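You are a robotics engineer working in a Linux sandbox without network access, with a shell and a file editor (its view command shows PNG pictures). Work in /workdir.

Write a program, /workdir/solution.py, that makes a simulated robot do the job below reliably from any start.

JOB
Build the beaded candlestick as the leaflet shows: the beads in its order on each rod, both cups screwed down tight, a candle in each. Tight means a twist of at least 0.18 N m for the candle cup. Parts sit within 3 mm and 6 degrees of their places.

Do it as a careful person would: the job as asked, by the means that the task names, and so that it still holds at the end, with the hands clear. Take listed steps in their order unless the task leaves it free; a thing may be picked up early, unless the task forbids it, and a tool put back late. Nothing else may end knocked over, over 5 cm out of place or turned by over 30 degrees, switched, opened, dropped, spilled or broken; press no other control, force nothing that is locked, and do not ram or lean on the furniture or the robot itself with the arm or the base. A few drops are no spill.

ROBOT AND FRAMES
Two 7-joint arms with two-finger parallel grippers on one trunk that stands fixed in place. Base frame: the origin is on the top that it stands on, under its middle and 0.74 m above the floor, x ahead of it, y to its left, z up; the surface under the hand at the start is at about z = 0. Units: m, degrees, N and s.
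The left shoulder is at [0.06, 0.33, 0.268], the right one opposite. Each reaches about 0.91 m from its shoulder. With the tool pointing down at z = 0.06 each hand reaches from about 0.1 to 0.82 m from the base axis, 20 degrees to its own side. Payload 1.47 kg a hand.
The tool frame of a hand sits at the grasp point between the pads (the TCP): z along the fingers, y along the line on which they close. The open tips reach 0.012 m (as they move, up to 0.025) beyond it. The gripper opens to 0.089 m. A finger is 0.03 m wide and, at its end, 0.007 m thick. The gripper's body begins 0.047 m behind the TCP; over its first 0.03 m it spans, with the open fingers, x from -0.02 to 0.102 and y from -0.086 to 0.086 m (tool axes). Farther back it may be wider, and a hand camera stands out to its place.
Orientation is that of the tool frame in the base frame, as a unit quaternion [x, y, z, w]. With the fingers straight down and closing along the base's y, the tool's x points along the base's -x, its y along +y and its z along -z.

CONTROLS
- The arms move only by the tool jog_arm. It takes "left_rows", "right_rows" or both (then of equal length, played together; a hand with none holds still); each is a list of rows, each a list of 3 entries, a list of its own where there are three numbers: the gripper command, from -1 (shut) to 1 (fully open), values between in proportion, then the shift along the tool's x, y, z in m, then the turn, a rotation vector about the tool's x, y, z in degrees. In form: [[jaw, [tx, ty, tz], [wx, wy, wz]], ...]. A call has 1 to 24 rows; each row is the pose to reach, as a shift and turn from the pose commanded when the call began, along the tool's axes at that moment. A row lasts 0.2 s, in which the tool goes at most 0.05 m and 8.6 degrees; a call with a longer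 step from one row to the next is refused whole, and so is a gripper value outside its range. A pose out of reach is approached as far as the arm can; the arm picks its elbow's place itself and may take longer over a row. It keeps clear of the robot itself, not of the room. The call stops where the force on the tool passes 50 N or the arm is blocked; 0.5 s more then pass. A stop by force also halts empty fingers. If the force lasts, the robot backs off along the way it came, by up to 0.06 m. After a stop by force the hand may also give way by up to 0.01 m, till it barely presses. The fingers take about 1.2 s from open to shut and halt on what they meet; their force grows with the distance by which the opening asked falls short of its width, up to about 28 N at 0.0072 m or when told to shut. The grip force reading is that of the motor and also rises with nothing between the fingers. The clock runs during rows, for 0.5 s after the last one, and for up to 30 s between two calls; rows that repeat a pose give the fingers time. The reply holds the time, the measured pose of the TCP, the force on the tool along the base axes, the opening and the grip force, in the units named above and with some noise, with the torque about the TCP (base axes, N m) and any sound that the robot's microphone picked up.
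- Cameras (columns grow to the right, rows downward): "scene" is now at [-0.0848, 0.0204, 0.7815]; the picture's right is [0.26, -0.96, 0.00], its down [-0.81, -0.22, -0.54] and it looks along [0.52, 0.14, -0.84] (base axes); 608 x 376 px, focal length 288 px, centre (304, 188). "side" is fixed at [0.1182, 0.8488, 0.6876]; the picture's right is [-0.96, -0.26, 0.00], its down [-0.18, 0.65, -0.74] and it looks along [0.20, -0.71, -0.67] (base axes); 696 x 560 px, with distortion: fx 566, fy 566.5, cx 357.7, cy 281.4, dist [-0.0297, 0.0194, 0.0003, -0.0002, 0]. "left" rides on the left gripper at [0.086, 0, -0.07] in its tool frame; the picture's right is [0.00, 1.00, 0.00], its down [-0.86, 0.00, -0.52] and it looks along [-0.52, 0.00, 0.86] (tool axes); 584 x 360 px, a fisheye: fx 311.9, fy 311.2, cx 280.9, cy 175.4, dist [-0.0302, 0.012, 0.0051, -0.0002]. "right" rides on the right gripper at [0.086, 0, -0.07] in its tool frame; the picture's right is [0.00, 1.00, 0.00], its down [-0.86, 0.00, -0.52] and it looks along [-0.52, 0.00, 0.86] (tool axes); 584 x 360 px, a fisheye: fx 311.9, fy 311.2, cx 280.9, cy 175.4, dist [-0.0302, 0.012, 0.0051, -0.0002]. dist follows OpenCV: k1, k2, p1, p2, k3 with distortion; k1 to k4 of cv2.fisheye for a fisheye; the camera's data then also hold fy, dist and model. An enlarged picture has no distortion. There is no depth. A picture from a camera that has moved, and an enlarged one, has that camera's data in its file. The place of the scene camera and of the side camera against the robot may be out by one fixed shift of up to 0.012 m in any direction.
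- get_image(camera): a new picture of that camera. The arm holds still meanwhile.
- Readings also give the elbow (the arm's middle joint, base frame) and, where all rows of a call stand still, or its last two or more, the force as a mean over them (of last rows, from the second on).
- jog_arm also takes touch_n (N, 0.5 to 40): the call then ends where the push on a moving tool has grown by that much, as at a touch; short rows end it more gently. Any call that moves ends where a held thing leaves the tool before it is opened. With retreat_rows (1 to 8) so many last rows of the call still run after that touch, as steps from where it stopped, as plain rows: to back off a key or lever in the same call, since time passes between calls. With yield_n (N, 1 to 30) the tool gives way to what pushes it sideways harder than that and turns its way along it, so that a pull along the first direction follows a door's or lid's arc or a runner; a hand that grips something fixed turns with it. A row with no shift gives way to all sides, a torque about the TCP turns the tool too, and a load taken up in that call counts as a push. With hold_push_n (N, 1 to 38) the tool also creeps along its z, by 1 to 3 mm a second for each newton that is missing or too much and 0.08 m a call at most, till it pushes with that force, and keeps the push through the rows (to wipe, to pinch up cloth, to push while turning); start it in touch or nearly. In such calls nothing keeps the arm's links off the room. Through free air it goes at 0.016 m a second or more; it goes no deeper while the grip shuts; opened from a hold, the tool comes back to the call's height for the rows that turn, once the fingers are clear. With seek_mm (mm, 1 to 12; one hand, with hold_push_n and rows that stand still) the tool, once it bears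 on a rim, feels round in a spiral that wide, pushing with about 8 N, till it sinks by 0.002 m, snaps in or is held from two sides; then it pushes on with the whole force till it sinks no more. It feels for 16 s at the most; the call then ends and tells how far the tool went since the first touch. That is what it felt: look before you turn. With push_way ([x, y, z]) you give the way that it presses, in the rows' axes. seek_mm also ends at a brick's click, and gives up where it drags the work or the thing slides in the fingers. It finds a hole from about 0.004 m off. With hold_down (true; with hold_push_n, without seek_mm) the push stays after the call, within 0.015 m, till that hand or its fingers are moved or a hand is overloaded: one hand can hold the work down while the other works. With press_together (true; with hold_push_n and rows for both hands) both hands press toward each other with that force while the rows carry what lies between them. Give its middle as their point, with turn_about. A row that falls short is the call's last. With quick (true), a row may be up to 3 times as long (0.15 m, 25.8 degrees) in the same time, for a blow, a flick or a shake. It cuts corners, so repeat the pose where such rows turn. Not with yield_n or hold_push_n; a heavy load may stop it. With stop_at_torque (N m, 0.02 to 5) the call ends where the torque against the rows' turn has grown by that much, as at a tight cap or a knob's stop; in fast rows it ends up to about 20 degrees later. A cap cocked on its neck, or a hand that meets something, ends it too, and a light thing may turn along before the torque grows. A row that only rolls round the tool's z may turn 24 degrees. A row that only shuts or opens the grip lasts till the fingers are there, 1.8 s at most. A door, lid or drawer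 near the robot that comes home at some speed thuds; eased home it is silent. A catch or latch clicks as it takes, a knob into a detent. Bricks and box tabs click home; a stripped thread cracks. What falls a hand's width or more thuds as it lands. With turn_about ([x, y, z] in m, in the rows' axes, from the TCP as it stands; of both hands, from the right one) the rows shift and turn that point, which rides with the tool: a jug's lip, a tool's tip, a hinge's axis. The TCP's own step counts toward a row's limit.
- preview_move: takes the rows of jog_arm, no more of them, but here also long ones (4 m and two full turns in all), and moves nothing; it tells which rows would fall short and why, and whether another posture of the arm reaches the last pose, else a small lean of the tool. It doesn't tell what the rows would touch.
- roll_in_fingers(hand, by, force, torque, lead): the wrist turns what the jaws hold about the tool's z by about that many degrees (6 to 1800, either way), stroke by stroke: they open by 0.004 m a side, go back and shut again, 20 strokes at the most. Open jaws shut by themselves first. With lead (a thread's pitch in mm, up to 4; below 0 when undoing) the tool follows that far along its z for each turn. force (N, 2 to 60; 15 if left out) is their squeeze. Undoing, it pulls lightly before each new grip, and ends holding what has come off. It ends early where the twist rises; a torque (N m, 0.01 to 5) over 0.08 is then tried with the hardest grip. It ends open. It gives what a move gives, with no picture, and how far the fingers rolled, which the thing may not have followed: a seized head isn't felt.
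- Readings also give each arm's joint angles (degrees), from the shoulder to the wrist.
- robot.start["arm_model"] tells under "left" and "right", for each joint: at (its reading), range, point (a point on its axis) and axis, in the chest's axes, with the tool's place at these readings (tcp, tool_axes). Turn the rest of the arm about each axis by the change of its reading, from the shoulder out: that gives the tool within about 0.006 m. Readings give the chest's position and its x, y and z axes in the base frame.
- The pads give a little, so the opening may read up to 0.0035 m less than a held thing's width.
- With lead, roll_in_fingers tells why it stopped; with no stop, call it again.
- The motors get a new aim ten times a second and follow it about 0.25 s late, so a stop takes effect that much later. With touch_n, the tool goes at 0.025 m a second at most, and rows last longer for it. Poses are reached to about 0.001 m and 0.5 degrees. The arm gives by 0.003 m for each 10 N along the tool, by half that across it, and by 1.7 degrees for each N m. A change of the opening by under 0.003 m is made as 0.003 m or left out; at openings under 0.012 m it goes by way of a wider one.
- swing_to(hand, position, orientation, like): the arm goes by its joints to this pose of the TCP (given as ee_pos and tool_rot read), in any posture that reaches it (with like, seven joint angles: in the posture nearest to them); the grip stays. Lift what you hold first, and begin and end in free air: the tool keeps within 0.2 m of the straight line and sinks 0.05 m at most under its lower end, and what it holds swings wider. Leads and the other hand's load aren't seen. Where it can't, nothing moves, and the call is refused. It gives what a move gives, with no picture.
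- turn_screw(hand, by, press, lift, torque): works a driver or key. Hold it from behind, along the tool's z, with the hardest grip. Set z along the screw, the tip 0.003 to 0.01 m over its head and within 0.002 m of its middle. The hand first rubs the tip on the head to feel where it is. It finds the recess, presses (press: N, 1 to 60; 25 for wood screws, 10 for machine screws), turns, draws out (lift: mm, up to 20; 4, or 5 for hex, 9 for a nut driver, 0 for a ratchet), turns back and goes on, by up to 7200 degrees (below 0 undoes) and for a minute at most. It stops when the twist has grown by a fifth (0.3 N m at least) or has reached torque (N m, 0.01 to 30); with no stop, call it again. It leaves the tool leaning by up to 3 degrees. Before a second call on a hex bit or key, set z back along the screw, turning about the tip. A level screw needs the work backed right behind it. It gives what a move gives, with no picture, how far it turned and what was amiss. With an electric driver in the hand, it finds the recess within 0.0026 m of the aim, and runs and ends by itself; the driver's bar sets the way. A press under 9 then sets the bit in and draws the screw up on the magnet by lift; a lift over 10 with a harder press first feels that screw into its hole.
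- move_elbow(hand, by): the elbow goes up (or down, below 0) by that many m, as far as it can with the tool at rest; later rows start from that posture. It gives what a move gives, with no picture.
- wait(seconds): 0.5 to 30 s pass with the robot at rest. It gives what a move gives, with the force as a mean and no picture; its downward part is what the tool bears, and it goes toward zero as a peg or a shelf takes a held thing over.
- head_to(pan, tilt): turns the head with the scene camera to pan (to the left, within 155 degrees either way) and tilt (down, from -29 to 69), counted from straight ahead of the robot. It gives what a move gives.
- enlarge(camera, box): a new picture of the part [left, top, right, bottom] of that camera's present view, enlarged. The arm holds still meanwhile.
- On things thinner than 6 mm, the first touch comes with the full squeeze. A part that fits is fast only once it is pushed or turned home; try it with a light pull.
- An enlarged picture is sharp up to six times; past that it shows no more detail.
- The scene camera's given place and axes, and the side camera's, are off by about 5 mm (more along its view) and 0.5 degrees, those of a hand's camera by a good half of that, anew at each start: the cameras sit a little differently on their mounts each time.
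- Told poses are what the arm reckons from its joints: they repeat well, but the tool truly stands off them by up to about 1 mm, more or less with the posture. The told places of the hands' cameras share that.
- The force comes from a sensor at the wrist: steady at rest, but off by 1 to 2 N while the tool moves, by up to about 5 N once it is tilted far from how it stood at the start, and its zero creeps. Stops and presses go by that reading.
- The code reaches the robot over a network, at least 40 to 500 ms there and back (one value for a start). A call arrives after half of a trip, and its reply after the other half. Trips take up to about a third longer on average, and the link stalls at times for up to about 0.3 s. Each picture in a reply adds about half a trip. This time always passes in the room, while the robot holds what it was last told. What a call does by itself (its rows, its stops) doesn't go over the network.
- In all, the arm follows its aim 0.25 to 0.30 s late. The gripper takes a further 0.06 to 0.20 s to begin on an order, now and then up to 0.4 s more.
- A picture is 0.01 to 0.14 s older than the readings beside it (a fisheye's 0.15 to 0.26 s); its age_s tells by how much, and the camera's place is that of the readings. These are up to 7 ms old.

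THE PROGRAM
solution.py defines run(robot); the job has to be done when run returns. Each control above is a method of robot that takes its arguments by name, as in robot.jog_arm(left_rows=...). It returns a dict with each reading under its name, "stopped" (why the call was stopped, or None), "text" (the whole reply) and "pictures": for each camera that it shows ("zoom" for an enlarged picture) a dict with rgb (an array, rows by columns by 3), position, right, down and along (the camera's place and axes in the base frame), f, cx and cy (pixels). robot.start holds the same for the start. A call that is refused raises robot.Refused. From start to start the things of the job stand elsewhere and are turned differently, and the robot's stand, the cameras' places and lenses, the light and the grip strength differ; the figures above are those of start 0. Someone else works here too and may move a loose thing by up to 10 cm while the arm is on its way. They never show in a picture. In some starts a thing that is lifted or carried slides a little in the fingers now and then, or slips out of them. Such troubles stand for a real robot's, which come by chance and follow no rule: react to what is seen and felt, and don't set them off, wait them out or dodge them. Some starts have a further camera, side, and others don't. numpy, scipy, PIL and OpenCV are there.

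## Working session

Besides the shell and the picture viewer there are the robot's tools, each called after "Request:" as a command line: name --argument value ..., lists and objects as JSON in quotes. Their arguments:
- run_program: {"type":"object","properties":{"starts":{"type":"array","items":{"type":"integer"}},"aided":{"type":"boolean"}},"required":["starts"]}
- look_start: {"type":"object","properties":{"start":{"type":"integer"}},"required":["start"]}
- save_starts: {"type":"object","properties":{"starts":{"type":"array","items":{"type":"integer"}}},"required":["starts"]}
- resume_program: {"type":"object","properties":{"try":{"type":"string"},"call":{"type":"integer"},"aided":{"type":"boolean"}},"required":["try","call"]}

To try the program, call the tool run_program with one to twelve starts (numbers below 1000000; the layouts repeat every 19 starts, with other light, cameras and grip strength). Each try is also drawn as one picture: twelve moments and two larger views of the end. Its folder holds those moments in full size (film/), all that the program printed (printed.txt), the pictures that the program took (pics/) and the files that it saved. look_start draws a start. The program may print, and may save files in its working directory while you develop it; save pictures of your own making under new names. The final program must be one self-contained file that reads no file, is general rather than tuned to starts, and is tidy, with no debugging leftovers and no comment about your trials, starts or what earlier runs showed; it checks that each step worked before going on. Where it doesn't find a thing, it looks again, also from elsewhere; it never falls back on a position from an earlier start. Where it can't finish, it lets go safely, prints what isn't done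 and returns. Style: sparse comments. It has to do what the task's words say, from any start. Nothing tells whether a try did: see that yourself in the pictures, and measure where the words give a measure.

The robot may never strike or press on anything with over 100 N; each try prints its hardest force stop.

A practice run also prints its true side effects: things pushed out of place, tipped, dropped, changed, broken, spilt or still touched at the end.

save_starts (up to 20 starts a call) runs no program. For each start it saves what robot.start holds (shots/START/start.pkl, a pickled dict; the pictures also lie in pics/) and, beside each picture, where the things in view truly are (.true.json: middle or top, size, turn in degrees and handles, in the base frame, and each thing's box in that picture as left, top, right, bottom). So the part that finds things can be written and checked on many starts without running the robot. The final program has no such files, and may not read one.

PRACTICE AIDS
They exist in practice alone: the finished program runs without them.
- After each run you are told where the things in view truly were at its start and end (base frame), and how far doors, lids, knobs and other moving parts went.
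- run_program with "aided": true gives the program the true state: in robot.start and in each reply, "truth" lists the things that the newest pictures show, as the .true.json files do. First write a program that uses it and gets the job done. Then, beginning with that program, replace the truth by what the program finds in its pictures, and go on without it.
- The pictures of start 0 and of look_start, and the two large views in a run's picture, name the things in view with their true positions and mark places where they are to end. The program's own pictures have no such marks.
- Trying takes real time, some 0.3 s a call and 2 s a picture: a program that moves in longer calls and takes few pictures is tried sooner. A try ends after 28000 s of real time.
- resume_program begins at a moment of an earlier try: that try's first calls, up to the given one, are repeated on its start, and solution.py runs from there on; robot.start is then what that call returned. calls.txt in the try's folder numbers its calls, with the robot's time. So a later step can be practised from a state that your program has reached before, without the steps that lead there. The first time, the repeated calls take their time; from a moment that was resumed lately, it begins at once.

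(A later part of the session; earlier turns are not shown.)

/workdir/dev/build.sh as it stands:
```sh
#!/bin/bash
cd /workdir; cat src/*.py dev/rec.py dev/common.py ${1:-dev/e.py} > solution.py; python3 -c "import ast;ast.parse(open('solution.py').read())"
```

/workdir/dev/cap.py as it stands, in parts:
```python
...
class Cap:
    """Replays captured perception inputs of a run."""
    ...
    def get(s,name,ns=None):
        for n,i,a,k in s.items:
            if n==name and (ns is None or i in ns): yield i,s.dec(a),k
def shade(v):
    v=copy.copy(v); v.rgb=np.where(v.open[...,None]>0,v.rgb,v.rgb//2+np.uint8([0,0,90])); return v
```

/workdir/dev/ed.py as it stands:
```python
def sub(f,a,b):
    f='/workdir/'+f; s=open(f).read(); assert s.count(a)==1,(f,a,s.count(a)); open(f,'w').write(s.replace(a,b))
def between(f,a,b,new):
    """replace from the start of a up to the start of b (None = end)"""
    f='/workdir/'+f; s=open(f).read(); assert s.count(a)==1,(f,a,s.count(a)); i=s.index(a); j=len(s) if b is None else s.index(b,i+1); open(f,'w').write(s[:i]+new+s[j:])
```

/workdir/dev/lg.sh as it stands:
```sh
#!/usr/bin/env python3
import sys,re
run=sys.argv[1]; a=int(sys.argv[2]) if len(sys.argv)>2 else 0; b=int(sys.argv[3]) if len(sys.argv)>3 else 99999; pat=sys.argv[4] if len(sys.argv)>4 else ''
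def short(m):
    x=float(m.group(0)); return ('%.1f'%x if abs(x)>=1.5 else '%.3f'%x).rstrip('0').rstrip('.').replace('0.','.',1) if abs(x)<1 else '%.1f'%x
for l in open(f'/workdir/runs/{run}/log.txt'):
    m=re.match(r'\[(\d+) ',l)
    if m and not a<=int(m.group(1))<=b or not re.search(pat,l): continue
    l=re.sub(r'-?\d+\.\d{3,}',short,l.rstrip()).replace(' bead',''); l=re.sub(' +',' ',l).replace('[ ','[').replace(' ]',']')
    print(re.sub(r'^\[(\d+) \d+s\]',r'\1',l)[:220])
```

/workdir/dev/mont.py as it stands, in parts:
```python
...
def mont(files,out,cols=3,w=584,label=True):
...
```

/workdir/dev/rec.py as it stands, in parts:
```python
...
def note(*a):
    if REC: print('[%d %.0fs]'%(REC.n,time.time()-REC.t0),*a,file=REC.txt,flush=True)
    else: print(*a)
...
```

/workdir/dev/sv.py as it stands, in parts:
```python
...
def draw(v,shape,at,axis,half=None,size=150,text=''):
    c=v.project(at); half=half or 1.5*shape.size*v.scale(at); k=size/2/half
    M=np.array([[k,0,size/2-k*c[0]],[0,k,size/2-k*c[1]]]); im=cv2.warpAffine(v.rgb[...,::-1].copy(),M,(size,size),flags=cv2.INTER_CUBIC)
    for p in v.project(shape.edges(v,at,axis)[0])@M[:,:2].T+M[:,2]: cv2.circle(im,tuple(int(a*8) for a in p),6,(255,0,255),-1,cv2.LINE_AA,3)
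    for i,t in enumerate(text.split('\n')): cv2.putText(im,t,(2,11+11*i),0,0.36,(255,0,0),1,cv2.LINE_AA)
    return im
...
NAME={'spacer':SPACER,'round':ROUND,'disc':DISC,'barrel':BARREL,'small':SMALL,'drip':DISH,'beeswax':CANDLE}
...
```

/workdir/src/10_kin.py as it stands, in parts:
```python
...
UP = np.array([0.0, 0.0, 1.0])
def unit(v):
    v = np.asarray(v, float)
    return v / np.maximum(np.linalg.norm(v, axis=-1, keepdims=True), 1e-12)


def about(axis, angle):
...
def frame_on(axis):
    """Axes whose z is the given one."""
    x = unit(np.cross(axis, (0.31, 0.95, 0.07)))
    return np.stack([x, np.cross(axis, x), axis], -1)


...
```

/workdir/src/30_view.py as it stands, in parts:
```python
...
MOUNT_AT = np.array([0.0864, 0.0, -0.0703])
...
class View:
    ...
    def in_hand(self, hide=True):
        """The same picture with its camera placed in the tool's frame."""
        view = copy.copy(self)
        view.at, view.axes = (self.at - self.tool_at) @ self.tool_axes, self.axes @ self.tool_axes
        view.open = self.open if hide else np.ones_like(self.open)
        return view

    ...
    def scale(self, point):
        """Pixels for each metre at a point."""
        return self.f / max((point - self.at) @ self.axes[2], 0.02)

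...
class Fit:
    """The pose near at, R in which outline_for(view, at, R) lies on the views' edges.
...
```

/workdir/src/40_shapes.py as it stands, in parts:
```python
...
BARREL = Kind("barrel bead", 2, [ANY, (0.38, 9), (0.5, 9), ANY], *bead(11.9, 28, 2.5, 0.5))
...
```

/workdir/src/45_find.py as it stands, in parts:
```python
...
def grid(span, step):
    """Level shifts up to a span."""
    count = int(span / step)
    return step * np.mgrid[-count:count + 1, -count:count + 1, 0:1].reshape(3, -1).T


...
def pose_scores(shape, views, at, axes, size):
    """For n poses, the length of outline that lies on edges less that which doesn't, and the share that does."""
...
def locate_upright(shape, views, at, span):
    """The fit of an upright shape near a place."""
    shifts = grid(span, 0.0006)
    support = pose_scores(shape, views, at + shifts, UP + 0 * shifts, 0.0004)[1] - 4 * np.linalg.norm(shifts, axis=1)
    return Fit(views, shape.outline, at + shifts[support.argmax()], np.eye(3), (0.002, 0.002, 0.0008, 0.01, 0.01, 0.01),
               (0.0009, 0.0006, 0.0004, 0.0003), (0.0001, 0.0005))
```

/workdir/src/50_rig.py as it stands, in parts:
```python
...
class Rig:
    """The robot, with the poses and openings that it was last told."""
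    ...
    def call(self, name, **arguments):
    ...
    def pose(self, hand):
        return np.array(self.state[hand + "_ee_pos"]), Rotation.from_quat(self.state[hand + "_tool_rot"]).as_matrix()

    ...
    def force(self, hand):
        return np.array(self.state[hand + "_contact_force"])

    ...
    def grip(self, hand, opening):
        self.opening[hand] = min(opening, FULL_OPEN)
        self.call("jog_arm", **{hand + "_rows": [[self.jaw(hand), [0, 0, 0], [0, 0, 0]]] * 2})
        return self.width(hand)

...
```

```bash
cd /workdir/dev; cat > t.py <<'EOF'
from cap import *
c=Cap('019_start0')
for i in range(554,570):
    n,k,r=c.C[i]; print(i,n,r['right_wrist_torque'],r['right_contact_force'],r['right_gripper_width'],r['right_finger_force'],r['right_ee_pos'],r['right_joint angles'][6],r['t'])
print(c.C[557][2]['text'][:600])
EOF
python3 t.py; ./lg.sh 019_start8 0 2000 "TROUB|stopped|enter True|survey|lower True|TEXT|turn -?[1-9]|across -?[1-9]|twist|rolled" | head -90
```

```text
554 jog_arm [0.0, -0.02, 0.0] [-0.2, 0.0, 0.1] 0.0385 0.1 [0.393, 0.0781, 0.175] -5.1 1199.1
555 roll_in_fingers [0.02, -0.04, 0.0] [-0.3, -0.1, 0.0] 0.0408 0.1 [0.3929, 0.0776, 0.173] 152.3 1263.9
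556 roll_in_fingers [0.05, -0.04, 0.0] [-0.3, -0.3, 0.0] 0.0408 0.1 [0.3933, 0.0772, 0.172] 152.3 1326.3
557 roll_in_fingers [0.01, -0.02, 0.0] [-0.2, -0.1, -0.1] 0.0408 0.1 [0.3933, 0.0775, 0.1713] -37.0 1361.4
558 jog_arm [-0.03, -0.1, 0.04] [0.1, 0.1, -0.1] 0.0265 28.2 [0.3933, 0.0775, 0.1713] -37.0 1363.0
559 jog_arm [0.07, 0.03, -0.17] [-0.2, 0.4, -0.1] 0.0265 27.9 [0.3933, 0.0776, 0.1713] -36.4 1364.1
560 jog_arm [0.04, -0.03, 0.0] [-0.2, -0.2, -0.1] 0.0408 0.1 [0.3933, 0.0776, 0.1713] -36.9 1365.5
561 roll_in_fingers [0.03, -0.01, 0.0] [-0.1, -0.2, -0.1] 0.0408 0.1 [0.3933, 0.078, 0.1715] -35.8 1377.8
562 jog_arm [0.06, 0.05, -0.06] [0.1, -0.2, -0.2] 0.0265 28.0 [0.3933, 0.078, 0.1715] -35.8 1379.5
563 jog_arm [0.06, 0.02, -0.3] [-0.3, 0.1, -0.2] 0.0265 28.1 [0.3934, 0.0779, 0.1712] -35.2 1380.5
564 jog_arm [0.03, -0.03, -0.01] [-0.1, -0.2, -0.1] 0.0408 0.0 [0.3934, 0.0779, 0.1712] -35.8 1381.9
565 roll_in_fingers [0.03, -0.01, 0.0] [-0.1, -0.1, -0.1] 0.0408 0.0 [0.3934, 0.078, 0.1714] -35.0 1394.0
566 jog_arm [0.01, -0.08, 0.04] [-0.2, -0.2, -0.1] 0.0265 28.0 [0.3934, 0.078, 0.1714] -35.0 1395.6
567 jog_arm [0.02, -0.05, -0.22] [-0.4, 0.2, 0.0] 0.0265 27.8 [0.3934, 0.0781, 0.1714] -34.6 1396.6
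568 jog_arm [0.02, -0.03, 0.0] [-0.2, 0.0, 0.0] 0.0408 0.0 [0.3934, 0.0781, 0.1714] -34.9 1398.0
569 roll_in_fingers [0.01, -0.02, 0.0] [-0.1, 0.0, 0.1] 0.0408 0.1 [0.3934, 0.0782, 0.1716] -34.7 1409.7
t: 1361.4
left_ee_pos: [0.3409, 0.1264, 0.0363]
left_tool_rot: [0.928, -0.086, -0.033, 0.36]
left_contact_force: [-3.2, 2.0, 15.5]
left_mean force: [-3.08, 1.92, 15.58]
left_still pressing with: 15
left_wrist_torque: [-0.14, 0.16, -0.09]
left_gripper_width: 0.0
left_finger_force: 23.1
left_joint angles: [6.5, 5.7, 10.4, 153.4, 73.1, 43.4, -59.0]
left_elbow: [0.1391, 0.3109, 0.554]
right_ee_pos: [0.3933, 0.0775, 0.1713]
right_tool_rot: [0.681, 0.732, -0.002, 0.001]
right_contact_force: [-0.2, -0.1, -0.1]
right_mean force: [-0.2, -0.21, -0.07]
right_wrist_torque: [0.01, -0.02, 0.0]
right_gripper
55 survey tips [array([.444, .161, .172]), array([.344, .149, .136])] 20 weak []
70 TROUBLE the rod isn't where it was
105 survey tips [array([.444, .158, .172]), array([.344, .146, .136])] 19 weak []
132 held across 0.8 along -1.9 turn -6
134 held across 0.6 along -0.9 turn -6
156 held across 0.7 along -0.5 turn -6
158 held across 0.9 along 0.7 turn -6
161 enter True [-.497 -.029 .113] [1.1 0.1 0.2]
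165 lower True [.366 -.107 17.0] [-0.3 -0.1 -5.4] fall .126
166 lower True [-.134 -.107 20.8] [-0.2 -0.2 -5.2] fall .122
167 lower True [.127 -.115 125.4] [0.3 0. -0.1] fall .017
235 held across 1.0 along -0.4 turn 0
237 held across 1.0 along -0.2 turn 0
323 TROUBLE the round isn't where it was
361 survey tips [array([.443, .158, .172]), array([.343, .148, .136])] 11 weak []
378 held across 1.2 along 2.2 turn 0
423 held across -0.4 along -2.0 turn 6
425 held across 0.0 along -5.1 turn 6
524 enter True [-.476 -.632 1.9] [0. 0.5 0.9]
547 rolled 1060.0 None [.344 .15 .174] [-0.8 -1.3 14.2]
548 rolled 900.0 None [.344 .15 .172] [-0.5 -0.7 14.1]
549 stopped roll_in_fingers the twist at the wrist rose to the torque asked for
549 rolled 257.0 the twist at the wrist rose to the torque asked for [.344 .15 .172] [-0.8 -0.5 14.1]
551 stopped jog_arm stopped in row 3 (right hand): the torque grew by the amount asked; the commanded pose is now t
551 twist -.15 stopped in row 3 (right hand): the torque grew by the amount asked; the commanded pose is now the measured one
553 stopped roll_in_fingers the twist at the wrist rose to the torque asked for
553 rolled 0.0 the twist at the wrist rose to the torque asked for [.344 .15 .173] [-0.5 -0.8 14.1]
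555 stopped jog_arm stopped in row 3 (right hand): the torque grew by the amount asked; the commanded pose is now t
555 twist -0.14 stopped in row 3 (right hand): the torque grew by the amount asked; the commanded pose is now the measured one
557 stopped roll_in_fingers the twist at the wrist rose to the torque asked for
557 rolled 1.0 the twist at the wrist rose to the torque asked for [.344 .15 .173] [0.8 -2.4 16.4]
559 stopped jog_arm stopped in row 3 (right hand): the torque grew by the amount asked; the commanded pose is now t
559 twist -0.02 stopped in row 3 (right hand): the torque grew by the amount asked; the commanded pose is now the measured one
561 stopped roll_in_fingers the twist at the wrist rose to the torque asked for
561 rolled 0.0 the twist at the wrist rose to the torque asked for [.344 .15 .173] [0.7 -2.2 16.5]
563 stopped jog_arm stopped in row 3 (right hand): the torque grew by the amount asked; the commanded pose is now t
563 twist -0.03 stopped in row 3 (right hand): the torque grew by the amount asked; the commanded pose is now the measured one
565 stopped roll_in_fingers the twist at the wrist rose to the torque asked for
565 rolled 0.0 the twist at the wrist rose to the torque asked for [.343 0.15 .174] [0.7 -0.9 13.6]
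567 stopped jog_arm stopped in row 3 (right hand): the torque grew by the amount asked; the commanded pose is now t
567 twist -0.04 stopped in row 3 (right hand): the torque grew by the amount asked; the commanded pose is now the measured one
569 stopped roll_in_fingers the twist at the wrist rose to the torque asked for
569 rolled 1.0 the twist at the wrist rose to the torque asked for [.343 .15 .174] [0.4 -0.9 13.8]
571 stopped jog_arm stopped in row 3 (right hand): the torque grew by the amount asked; the commanded pose is now t
571 twist -0.03 stopped in row 3 (right hand): the torque grew by the amount asked; the commanded pose is now the measured one
576 TROUBLE the cup didn't get tight
583 TROUBLE the cup isn't where it was
622 survey tips [array([.443, .158, .172]), array([.343, .149, .136])] 4 weak []
639 stopped roll_in_fingers the twist at the wrist rose to the torque asked for
639 rolled 10.0 the twist at the wrist rose to the torque asked for [.347 .148 .176] [-4.8 -5.1 14.4]
641 stopped jog_arm stopped in row 3 (left hand): the torque grew by the amount asked; the commanded pose is now th
641 twist -0.05 stopped in row 3 (left hand): the torque grew by the amount asked; the commanded pose is now the measured one
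643 stopped roll_in_fingers the twist at the wrist rose to the torque asked for
643 rolled 474.0 the twist at the wrist rose to the torque asked for [.345 .152 .177] [-3.5 -3. 14.5]
645 twist 0.22 None
647 stopped roll_in_fingers the twist at the wrist rose to the torque asked for
647 rolled 284.0 the twist at the wrist rose to the torque asked for [.345 .152 .177] [-3.4 -2.5 14.3]
649 twist .1 None
651 stopped roll_in_fingers the twist at the wrist rose to the torque asked for
651 rolled 1.0 the twist at the wrist rose to the torque asked for [.345 .152 .177] [-3.5 -2.2 14.5]
653 stopped jog_arm stopped in row 3 (left hand): the torque grew by the amount asked; the commanded pose is now th
653 twist -0.05 stopped in row 3 (left hand): the torque grew by the amount asked; the commanded pose is now the measured one
655 stopped roll_in_fingers the twist at the wrist rose to the torque asked for
655 rolled 1.0 the twist at the wrist rose to the torque asked for [.345 .152 .177] [-3.2 -2.2 14.2]
657 twist .1 None
659 stopped roll_in_fingers the twist at the wrist rose to the torque asked for
659 rolled 1.0 the twist at the wrist rose to the torque asked for [.345 .153 .178] [-3.1 -2.3 14.2]
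661 stopped jog_arm stopped in row 3 (left hand): the torque grew by the amount asked; the commanded pose is now th
661 twist -0.02 stopped in row 3 (left hand): the torque grew by the amount asked; the commanded pose is now the measured one
663 stopped roll_in_fingers the twist at the wrist rose to the torque asked for
663 rolled 28.0 the twist at the wrist rose to the torque asked for [.345 .153 .178] [-3. -2.2 14.2]
665 stopped jog_arm stopped in row 3 (left hand): the torque grew by the amount asked; the commanded pose is now th
665 twist -0.02 stopped in row 3 (left hand): the torque grew by the amount asked; the commanded pose is now the measured one
667 stopped roll_in_fingers the twist at the wrist rose to the torque asked for
667 rolled 379.0 the twist at the wrist rose to the torque asked for [.346 .153 .178] [-2.6 -1.8 15.6]
669 stopped jog_arm stopped in row 3 (left hand): the torque grew by the amount asked; the commanded pose is now th
669 twist -0.01 stopped in row 3 (left hand): the torque grew by the amount asked; the commanded pose is now the measured one
674 TROUBLE the cup didn't get tight
713 survey tips [array([.444, .159, .172]), array([.344, .151, .136])] 4 weak []
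719 TROUBLE the cup isn't where it was
756 survey tips [array([.444, .159, .172]), array([.344, .151, .136])] 4 weak []
762 TROUBLE the cup isn't where it was
798 survey tips [array([.444, .159 , .172]), array([.344, .151, .136])] 4 weak []
804 TROUBLE the cup isn't where it was
841 survey tips [array([.444, .159 , .172]), array([.344, .151, .136])] 4 weak []
847 TROUBLE the cup isn't where it was
883 survey tips [array([.444, .159, .172]), array([.344, .151 , .136])] 4 weak []
889 TROUBLE the cup isn't where it was
925 survey tips [array([.444, .159, .172]), array([.344, .151, .136])] 4 weak []
931 TROUBLE the cup isn't where it was
```

```bash
cd /workdir; cat > dev/e_tight.py <<'EOF'
def _run(robot):
    rig=Rig(robot); h='right'; rig.opening[h]=0.04
    def steps(tag,d,n):
        rig.grip(h,0); z0=rig.state[h+'_wrist_torque'][2]; out=[]; R0=rig.pose(h)[1]
        for i in range(n):
            rig.call('jog_arm',right_rows=[[-1,[0,0,0],[0,0,d]]]*2); out.append(rig.state[h+'_wrist_torque'][2])
        note(tag,'z0',z0,out,'turned %.1f'%Rotation.from_matrix(R0.T@rig.pose(h)[1]).as_rotvec(degrees=True)[2],rig.force('left'),rig.state['left_wrist_torque']); rig.grip(h,0.04)
    def roll(t):
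        r=rig.call('roll_in_fingers',hand=h,by=360,lead=1,torque=t,force=15); note('roll',t,r.get('fingers rolled'),r['stopped'],rig.pose(h)[0])
    steps('fwd',0.7,8); steps('back',-0.7,8); steps('back',-3,10)
    roll(0.3); steps('back',-0.7,8); steps('back',-3,10)
    roll(0.3); steps('fwd',0.7,8); steps('fwd',3,6); steps('back',-0.7,8); steps('back',-3,12)
    roll(0.2); steps('fwd',0.7,8); steps('fwd',3,8)
EOF
dev/build.sh dev/e_tight.py
```

```text
(no output)
```

Request:
resume_program --try "012_start0" --call 169

```text
start 0: the program ran to its end; ended at 621 s after 119 calls; force stops 0; side effects: candles base is still touched; picture: runs/020_start0/film.png
truly, at the start (base frame, m): candlestick base middle [0.345, 0.081, 0.086], turned -11.0 degrees; spacer bead middle [0.335, 0.394, 0.015], turned -90.0 degrees; round bead middle [0.31, -0.084, 0.021], turned 176.0 degrees; disc bead middle [0.282, 0.374, 0.006], turned -123.0 degrees; barrel bead middle [0.308, -0.03, 0.023], turned -108.0 degrees; disc bead middle [0.47, 0.341, 0.015], turned 117.0 degrees; round bead middle [0.438, -0.062, 0.021], turned 83.0 degrees; small bead middle [0.455, 0.28, 0.019], turned -90.0 degrees; spacer bead middle [0.418, -0.193, 0.015], turned -84.0 degrees; drip dish middle [0.324, 0.508, 0.014], turned -54.0 degrees; beeswax candle middle [0.471, 0.442, 0.047], turned -79.0 degrees; spacer bead middle [0.324, 0.32, 0.015], turned 2.0 degrees; barrel bead middle [0.367, -0.11, 0.023], turned 93.0 degrees; disc bead middle [0.437, 0.396, 0.015], turned 20.0 degrees; small bead middle [0.352, 0.218, 0.01], turned 21.0 degrees; round bead middle [0.428, 0.182, 0.012], turned 80.0 degrees
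truly, at the end (base frame, m): candlestick base middle [0.347, 0.079, 0.086], turned -12.0 degrees; spacer bead middle [0.396, 0.069, 0.023], turned -98.0 degrees; round bead middle [0.31, -0.084, 0.021], turned 176.0 degrees; disc bead middle [0.287, 0.374, 0.006], turned -126.0 degrees; barrel bead middle [0.308, -0.03, 0.023], turned -108.0 degrees; disc bead middle [0.47, 0.341, 0.015], turned 117.0 degrees; round bead middle [0.438, -0.062, 0.021], turned 83.0 degrees; small bead middle [0.455, 0.28, 0.019], turned -90.0 degrees; spacer bead middle [0.396, 0.07, 0.106], turned -83.0 degrees; drip dish middle [0.324, 0.508, 0.014], turned -54.0 degrees; beeswax candle middle [0.471, 0.442, 0.047], turned -79.0 degrees; spacer bead middle [0.324, 0.32, 0.015], turned 2.0 degrees; barrel bead middle [0.395, 0.069, 0.043], turned 99.0 degrees; disc bead middle [0.437, 0.396, 0.015], turned 20.0 degrees; small bead middle [0.395, 0.069, 0.066], turned 18.0 degrees; round bead middle [0.395, 0.069, 0.088], turned 79.0 degrees
calls 119 t 620.7 real 258
```

```bash
cd /workdir; dev/lg.sh 020_start0; grep -i "twist\|torque" runs/012_start0/printed.txt runs/012_start0/log.txt | cut -c1-200 | head
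```

```text
9 fwd z0 0.01 [0.23, 0.29, 0.41, 0.42, 0.39, 0.4, 0.36, 0.36] turned 5.0 [-1.2 0.3 15.5] [-0.14, -0.06, -0.01]
19 back z0 0.02 [-0.09, -0.09, -0.04, -0.05, -0.03, -0.05, -0.2, -0.21] turned -5.0 [-1.3 0.2 15.6] [-0.14, -0.06, 0.02]
31 back z0 0.02 [-0.23, -0.2, -0.21, -0.18, -0.14, -0.13, -0.1, -0.07, -0.03, 0.0] turned -29.8 [-1.2 0.2 15.7] [-0.14, -0.06, 0.03]
33 stopped roll_in_fingers the twist at the wrist rose to the torque asked for
33 roll 0.3 20.0 the twist at the wrist rose to the torque asked for [.395 .071 .172]
42 back z0 0.03 [-0.12, -0.2, -0.23, -0.22, -0.21, -0.22, -0.19, -0.23] turned -5.1 [-1.2 0.5 15.7] [-0.15, -0.05, -0.02]
54 back z0 0.02 [-0.18, -0.18, -0.13, -0.11, -0.09, -0.06, -0.01, 0.02, -0.01, -0.01] turned -30.1 [-1.3 0.5 15.5] [-0.15, -0.06, -0.03]
56 stopped roll_in_fingers the twist at the wrist rose to the torque asked for
56 roll 0.3 20.0 the twist at the wrist rose to the torque asked for [.396 .071 .172]
65 fwd z0 0.01 [0.25, 0.41, 0.46, 0.49, 0.4, 0.43, 0.43, 0.35] turned 5.2 [-1.1 0.4 15.7] [-0.13, -0.04, -0.02]
73 fwd z0 0.01 [0.3, 0.28, 0.24, 0.2, 0.16, 0.1] turned 17.8 [-1.3 0.5 15.8] [-0.14, -0.05, 0.0]
83 back z0 0.01 [-0.24, -0.21, -0.23, -0.23, -0.23, -0.24, -0.22, -0.22] turned -5.2 [-1.2 0.6 15.9] [-0.13, -0.04, -0.01]
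97 back z0 0.01 [-0.21, -0.18, -0.15, -0.11, -0.09, -0.05, -0.02, 0.0, -0.02, -0.01, -0.01, -0.01] turned -36.1 [-1.1 0.5 15.6] [-0.15, -0.05, -0.03]
99 stopped roll_in_fingers the twist at the wrist rose to the torque asked for
99 roll 0.2 20.0 the twist at the wrist rose to the torque asked for [.395 .07 .173]
108 fwd z0 0.0 [0.23, 0.24, 0.25, 0.24, 0.23, 0.26, 0.22, 0.26] turned 4.7 [-1. 0.4 15.9] [-0.13, -0.04, -0.01]
118 fwd z0 0.01 [0.26, 0.37, 0.43, 0.32, 0.32, 0.25, 0.23, 0.21] turned 23.6 [-1. 0.4 15.8] [-0.14, -0.05, -0.04]
119 END t 620.7
runs/012_start0/log.txt:[25 240s] stopped roll_in_fingers the twist at the wrist rose to the torque asked for
runs/012_start0/log.txt:[25 240s]  t 428.6 right [0.3947, 0.0715, 0.1713] F [-0.3, -0.1, 0.0] T [0.02, -0.04, 0.01] w 0.0408 0.0 the twist at the wrist rose to the torque asked for
runs/012_start0/log.txt:[25 240s] fingers rolled: 132.0   |strokes: 3   |stopped: the twist at the wrist rose to the torque asked for
runs/012_start0/log.txt:[25 240s]  t 428.6 left [0.2619, 0.1077, 0.0429] F [-1.4, 0.3, 15.5] T [-0.14, -0.08, 0.0] w 0.0 22.4 the twist at the wrist rose to the torque asked for
```

```bash
cd /workdir/dev; ./lg.sh 019_start8 56 110;  ./lg.sh 019_start8 315 372 "grasp|seen|TROUB"; cat > t.py <<'EOF'
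from cap import *
c=Cap('019_start8'); ims=[]
for i,(shape,views,at,span),k in c.get('locate_upright',[70,112]):
    fit=locate_upright(shape,views,at,span); v=views[-1]
    ims.append(draw(shade(v),shape,fit.at,UP,half=0.03*v.scale(at),size=400,text='%d %.2f'%(i,fit.share)))
    print([t for t in c.C[i][2]['truth'] if 'base' in t['name']])
for i,(part,views,slabs),k in c.get('locate_closely',[323]):
    for v in views: ims.append(draw(shade(v),part.kind,part.at,part.axis,half=0.05*v.scale(part.at),size=400))
last={}
for i,(n,k,r) in enumerate(c.C):
    for t in r.get('truth',[]):
        if 'round' in t['name'] and t['centre'][2]<0.03:
            key=tuple(np.round(t['centre'],2))
            if key not in last: print(i,n,t['centre'])
            last[key]=1
mont(ims,'/workdir/view/a.png',4,400)
EOF
python3 t.py
```

```text
61 seen spacer [.291 .461 .01] [-.646 .11 .756] d [.482 -1.7 0.31] edges 0.68 colour 0.91
63 down [-.25 .428 -.001] [-0.2 -0.8 -0.2] hold [-.011 0. .021] [.766 0. -.643]
64 grip .018 [-0.2 -0.8 0.]
70 held across -0.3 along 2.3 turn 0
70 aim hold [-11.5 -.08 20.4] [.782 .001 -.623] 0.48 mouth [.445 .16 .172] [1.0 -.762 -.052] 0.29
70 TROUBLE the rod isn't where it was
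105 survey tips [array([.444, .158, .172]), array([.344, .146, .136])] 19 weak []
108 held across -0.4 along 1.5 turn 0
108 aim hold [-11.5 .041 20.3] [.79 -.005 -.613] 0.47 mouth [.444 .16 .173] [.336 1.2 .768] 0.77
110 held across -0.3 along 2.0 turn 0
110 aim hold [-11.5 -.016 20.4] [.775 -0 -.631] 0.47 mouth [.444 .16 .172] [.408 1.4 -.216] 0.78
316 grasp round left at [.318 -.012 .021] [0. 0. 1.] cost 0.72 z [.837 .224 -0.5] True
323 seen round [.312 -.008 .023] [-.407 .91 .075] d [-5.1 3.6 1.7] edges 0.10 colour 0.00
323 TROUBLE the round isn't where it was
361 grasp round left at [.353 -.03 .021] [0. 0. 1.] cost 0.72 z [.612 .612 -0.5] True
368 seen round [.353 -.03 .021] [0. 0. 1.] d [-.521 .419 .004] edges 0.79 colour 0.92
[{'name': 'candlestick base', 'centre': [0.395, 0.154, 0.086], 'size': [0.18, 0.075, 0.172], 'yaw': -173.0, 'tilt': 0, 'foot_top_z': [0.0, 0.172]}]
0 start [0.318, -0.011, 0.021]
0 start [0.514, -0.125, 0.013]
0 start [0.384, 0.311, 0.021]
178 jog_arm [0.355, -0.031, 0.021]
253 jog_arm [0.354, -0.029, 0.021]
```

View /workdir/view/a.png

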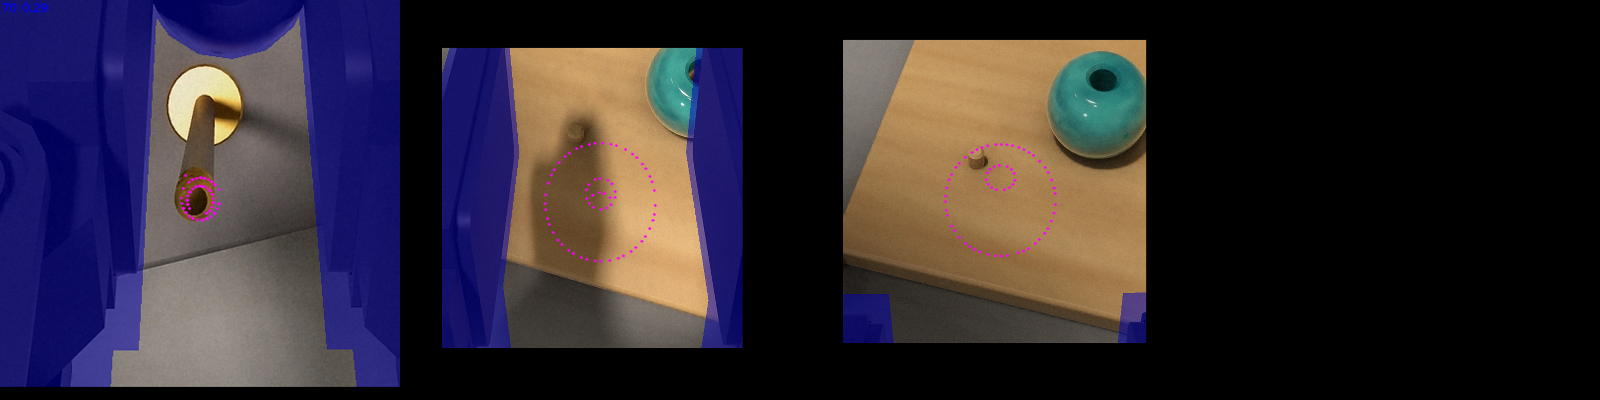

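```bash
cd /workdir/dev; python3 - <<'EOF'
from ed import *
between('src/45_find.py','def locate_upright',None,'''def locate_upright(shape, views, at, span):
    """The fit of an upright shape near a place."""
    shifts, fits = grid(span, 0.0005), []
    support = pose_scores(shape, views, at + shifts, UP + 0 * shifts, 0.0003)[1] - 4 * np.linalg.norm(shifts, axis=1)
    for _ in range(4):
        shift = shifts[support.argmax()]
        fits.append(Fit(views, shape.outline, at + shift, np.eye(3), (0.002, 0.002, 0.0008, 0.01, 0.01, 0.01),
                        (0.0009, 0.0006, 0.0004, 0.0003), (0.0001, 0.0005)))
        support[np.linalg.norm(shifts - shift, axis=1) < 0.0008] = -1
    return max(fits, key=lambda fit: fit.share - 4 * np.linalg.norm(fit.at - at))
''')
EOF
cat > t.py <<'EOF'
from cap import *
c=Cap('019_start8')
for i in range(175,180): n,k,r=c.C[i]; print(i,n,r.get('left_ee_pos'),r.get('right_ee_pos'),r.get('t'))
for i,(shape,views,at,span),k in c.get('locate_upright',[70]):
    fit=locate_upright(shape,views,at,span); print(fit.share,fit.at)
for run in('019_start0','019_start8'):
  c=Cap(run)
  for i,(hold,views),k in c.get('locate_held'):
    v=views[0]; kind=hold.kind; at,axis=hold.taken
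    tr=[t for t in c.C[i][2]['truth'] if NAME.get(t['name'].split()[0]) is kind and np.linalg.norm(v.tool_at+v.tool_axes@at-t['centre'])<0.015]
    sight=unit(at-MOUNT_AT); frame=np.stack([np.cross((0,1,0),sight),(0,1,0),sight],1); vs=[v.in_hand()]
    out=[]
    for turn in(-18,-9,0,9,18):
        ax=about(1,np.radians(turn))@axis; ac=np.arange(-0.004,0.0041,0.0004); pl=at+np.outer(ac,frame[:,0])
        b=pose_scores(kind,vs,pl,ax+0*pl,0.0004)[1].argmax()
        fit=Fit(vs,kind.outline,pl[b],frame_on(ax),(0.001,0.0005,1e-5,0.01,0.01,0.01),(0.001,0.0007,0.0005,0.0004,0.0003),(1e-5,0.002),frame)
        out.append('%.2f'%fit.share+('(%.1f)'%(1000*(fit.at-at)@frame[:,0]) if turn==0 else ''))
    t='' if not tr else '%s tilt %d'%((1000*((tr[0]['centre']-v.tool_at)@v.tool_axes-at)).round(1),tr[0]['tilt'])
    print(i,kind.name[:5],'t%.0f'%-np.degrees(np.arctan2(axis[0],-axis[2])),*out,t)
EOF
python3 t.py
```

```text
175 swing_to [0.3283, -0.0632, 0.2353] [0.1999, -0.3496, 0.4197] 427.7
176 jog_arm [0.3279, -0.063, 0.0941] [0.1998, -0.3497, 0.4197] 434.7
177 enlarge None None None
178 jog_arm [0.3436, -0.0055, 0.0935] [0.1998, -0.3497, 0.4197] 439.1
179 enlarge None None None
0.6226329287967166 [0.4437 0.1603 0.1726]
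71 space t-0 0.46 0.61 0.46(0.4) 0.40 0.37 [ 1.7 -1.7 -0.9] tilt 0
73 space t-0 0.32 0.48 0.50(0.4) 0.30 0.29 [ 2.  -1.8 -0.9] tilt 0
94 space t-0 0.40 0.59 0.48(-0.1) 0.34 0.28 [-1.1 -0.  -0.8] tilt 0
96 space t-0 0.46 0.56 0.47(-0.1) 0.38 0.25 [-1.   0.2 -1.1] tilt 0
123 round t-60 0.47 0.40 0.53(-1.5) 0.23 0.23 [-1.8  1.2 -2.9] tilt 0
125 round t-60 0.49 0.49 0.56(-1.6) 0.38 0.42 [-1.3  0.8 -2.3] tilt 0
148 barre t-30 0.39 0.49 0.69(-0.1) 0.32 0.27 [-1.5 -0.8 -1. ] tilt 0
150 barre t-30 0.39 0.48 0.64(-0.1) 0.33 0.30 [-1.4 -1.  -0.8] tilt 0
172 disc  t-0 0.26 0.33 0.51(-0.3) 0.25 0.22 [-2.1 -0.9 -0.6] tilt 1
174 disc  t-0 0.26 0.37 0.54(-0.3) 0.29 0.31 [-2.7 -0.4  0.1] tilt 1
199 disc  t-0 0.26 0.33 0.64(-0.1) 0.32 0.25 [-0.6 -1.5  0.4] tilt 0
201 disc  t-0 0.27 0.32 0.58(-0.1) 0.22 0.16 [-1.6 -1.9  0.5] tilt 0
223 barre t-30 0.35 0.39 0.67(-0.8) 0.35 0.31 [-1.9  1.8 -0.1] tilt 1
225 barre t-30 0.39 0.40 0.63(-0.7) 0.32 0.26 [-1.8  1.7 -1. ] tilt 1
247 small t-0 0.53 0.51 0.76(1.1) 0.61 0.53 [ 0.4 -2.2 -0.1] tilt 0
249 small t-0 0.52 0.54 0.70(1.0) 0.58 0.43 [ 0.9 -2.   0.4] tilt 0
270 disc  t-0 0.36 0.39 0.65(0.6) 0.33 0.23 [ 2.2 -0.2 -0.5] tilt 0
272 disc  t-0 0.41 0.46 0.68(0.7) 0.27 0.22 [ 2.8  0.5 -0.3] tilt 0
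295 round t-60 0.35 0.37 0.49(-0.6) 0.37 0.38 [-1.6  1.5 -0.3] tilt 1
297 round t-60 0.50 0.62 0.66(-0.2) 0.45 0.46 [-1.6  1.2 -0.4] tilt 1
320 round t-60 0.36 0.33 0.51(-0.1) 0.35 0.36 [-1.4  1.1 -0.9] tilt 0
322 round t-60 0.27 0.45 0.55(0.2) 0.44 0.43 [-0.8  1.2 -0.2] tilt 0
344 space t-0 0.49 0.58 0.55(1.4) 0.35 0.41 
346 space t-0 0.43 0.49 0.39(1.3) 0.36 0.33 
367 small t-0 0.55 0.56 0.70(0.9) 0.59 0.48 [ 1.  -1.4 -0.2] tilt 0
369 small t-0 0.43 0.48 0.60(0.9) 0.46 0.45 [ 0.3 -1.7 -0.7] tilt 0
392 dish t-30 0.32 0.35 0.72(0.9) 0.26 0.21 [ 1.8 -2.1  0.2] tilt 0
394 dish t-30 0.37 0.35 0.73(1.0) 0.23 0.22 [ 1.5 -1.7  0.6] tilt 0
415 space t-0 0.47 0.59 0.50(1.1) 0.28 0.33 [ 1.9 -1.3 -0.1] tilt 0
417 space t-0 0.50 0.61 0.51(1.2) 0.31 0.28 [ 2.5 -1.5  0.3] tilt 0
439 cup t-50 0.39 0.38 0.63(0.6) 0.70 0.25 
441 cup t-50 0.38 0.54 0.59(0.7) 0.65 0.25 
457 cup t-50 0.47 0.51 0.70(0.6) 0.68 0.24 
459 cup t-50 0.39 0.43 0.65(0.6) 0.68 0.22 
474 cup t-50 0.43 0.50 0.69(0.6) 0.58 0.21 
476 cup t-50 0.37 0.43 0.59(0.7) 0.67 0.24 
530 cup t-50 0.27 0.29 0.25(1.7) 0.57 0.24 
532 cup t-50 0.34 0.44 0.57(0.5) 0.49 0.28 
70 space t-50 0.31 0.45 0.52(-0.3) 0.39 0.28 [-0.1  0.5  0. ] tilt 3
108 space t-50 0.25 0.43 0.42(-0.3) 0.44 0.28 [-0.8 -0.6 -1.1] tilt 1
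110 space t-50 0.25 0.43 0.45(-0.3) 0.37 0.36 [-0.3 -0.2 -1.3] tilt 1
132 space t-10 0.46 0.49 0.46(0.8) 0.37 0.36 
134 space t-10 0.40 0.41 0.44(0.6) 0.42 0.38 
156 round t-70 0.53 0.54 0.49(0.8) 0.46 0.36 [-0.1  0.5  1.5] tilt 168
158 round t-70 0.39 0.42 0.35(1.0) 0.35 0.36 [0.2 1.1 1.5] tilt 168
186 barre t-30 0.42 0.42 0.68(-0.4) 0.31 0.32 [-1.  -0.1 -0.2] tilt 0
188 barre t-30 0.40 0.40 0.71(-0.3) 0.34 0.25 [-0.2  0.  -0.8] tilt 0
211 disc  t-50 0.44 0.46 0.60(0.9) 0.44 0.41 [ 0.2 -0.4 -0.8] tilt 2
213 disc  t-50 0.36 0.49 0.61(0.9) 0.42 0.40 [-0.2 -0.4 -0.8] tilt 2
235 disc  t-0 0.27 0.41 0.62(1.0) 0.30 0.19 [0.4 0.1 0.9] tilt 0
237 disc  t-0 0.24 0.48 0.61(1.0) 0.32 0.18 [ 0.  -0.   0.3] tilt 0
259 barre t-30 0.44 0.45 0.66(-0.0) 0.38 0.31 [-0.3  0.9 -0.7] tilt 0
261 barre t-30 0.32 0.46 0.61(-0.0) 0.34 0.28 [-1.3  0.4 -0.3] tilt 0
282 small t-0 0.49 0.54 0.62(0.2) 0.61 0.41 [-0.5  0.5  0.1] tilt 1
284 small t-0 0.48 0.54 0.61(0.2) 0.56 0.37 [-0.3  0.8  0.4] tilt 1
306 disc  t-50 0.51 0.41 0.65(0.2) 0.48 0.41 [-1.1 -1.1 -0.1] tilt 2
308 disc  t-50 0.45 0.43 0.62(0.3) 0.44 0.40 [-1.2 -0.5 -0.1] tilt 2
376 round t-60 0.27 0.42 0.47(0.7) 0.33 0.32 [0.8 0.5 0.4] tilt 0
378 round t-60 0.54 0.58 0.71(0.7) 0.45 0.46 [0.9 0.2 0.9] tilt 0
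400 round t-10 0.49 0.50 0.57(0.1) 0.44 0.55 [-1.5 -0.4  0.4] tilt 0
402 round t-10 0.54 0.52 0.64(0.1) 0.51 0.62 [-0.7 -0.6  0.1] tilt 0
423 space t-0 0.46 0.57 0.46(-0.1) 0.35 0.39 [ 1.  -0.3 -1.3] tilt 1
425 space t-0 0.47 0.49 0.47(-0.1) 0.36 0.34 [ 0.5 -0.4 -1.3] tilt 1
446 small t-0 0.60 0.61 0.71(0.0) 0.63 0.52 [-1.  -0.3 -0.1] tilt 0
448 small t-0 0.56 0.52 0.65(0.0) 0.55 0.48 [-1.1  0.4 -0.7] tilt 0
470 dish t-10 0.13 0.20 0.59(0.5) 0.21 0.23 [ 0.7 -0.6 -0.5] tilt 0
472 dish t-10 0.22 0.19 0.60(0.5) 0.24 0.21 [ 0.7 -0.3 -0.1] tilt 0
494 space t-0 0.45 0.59 0.52(0.5) 0.37 0.38 [ 1.3 -0.8  0.2] tilt 0
496 space t-0 0.44 0.52 0.53(0.5) 0.40 0.31 [ 0.6 -0.7 -0.5] tilt 0
519 cup t-70 0.24 0.45 0.72(0.2) 0.35 0.38 
521 cup t-70 0.38 0.50 0.73(0.2) 0.34 0.38 
```

```bash
cd /workdir/dev; cat > t.py <<'EOF'
from cap import *
ims=[]
for run,ids in(('019_start0',[71,96,344,123,295,367,439,441,530,148]),('019_start8',[70,132,423,156,158,400,282,211,519,376])):
  c=Cap(run)
  for i,(hold,views),k in c.get('locate_held',ids):
    v=views[0].in_hand(); kind=hold.kind; at,axis=hold.taken
    sight=unit(at-MOUNT_AT); frame=np.stack([np.cross((0,1,0),sight),(0,1,0),sight],1); vs=[v]
    ac=np.arange(-0.004,0.0041,0.0004); pl=at+np.outer(ac,frame[:,0]); b=pose_scores(kind,vs,pl,axis+0*pl,0.0004)[1].argmax()
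    fit=Fit(vs,kind.outline,pl[b],frame_on(axis),(0.001,0.0005,1e-5,0.001,0.001,0.001),(0.001,0.0007,0.0005,0.0004,0.0003),(1e-5,0.0002),frame)
    ims.append(draw(v,kind,fit.at,axis,half=1.25*kind.radius*v.scale(at)*(1.2 if kind is BARREL else 1),size=380,text='%d %.2f'%(i,fit.share)))
mont(ims,'/workdir/view/a.png',5,380)
EOF
python3 t.py
```

```text
(no output)
```

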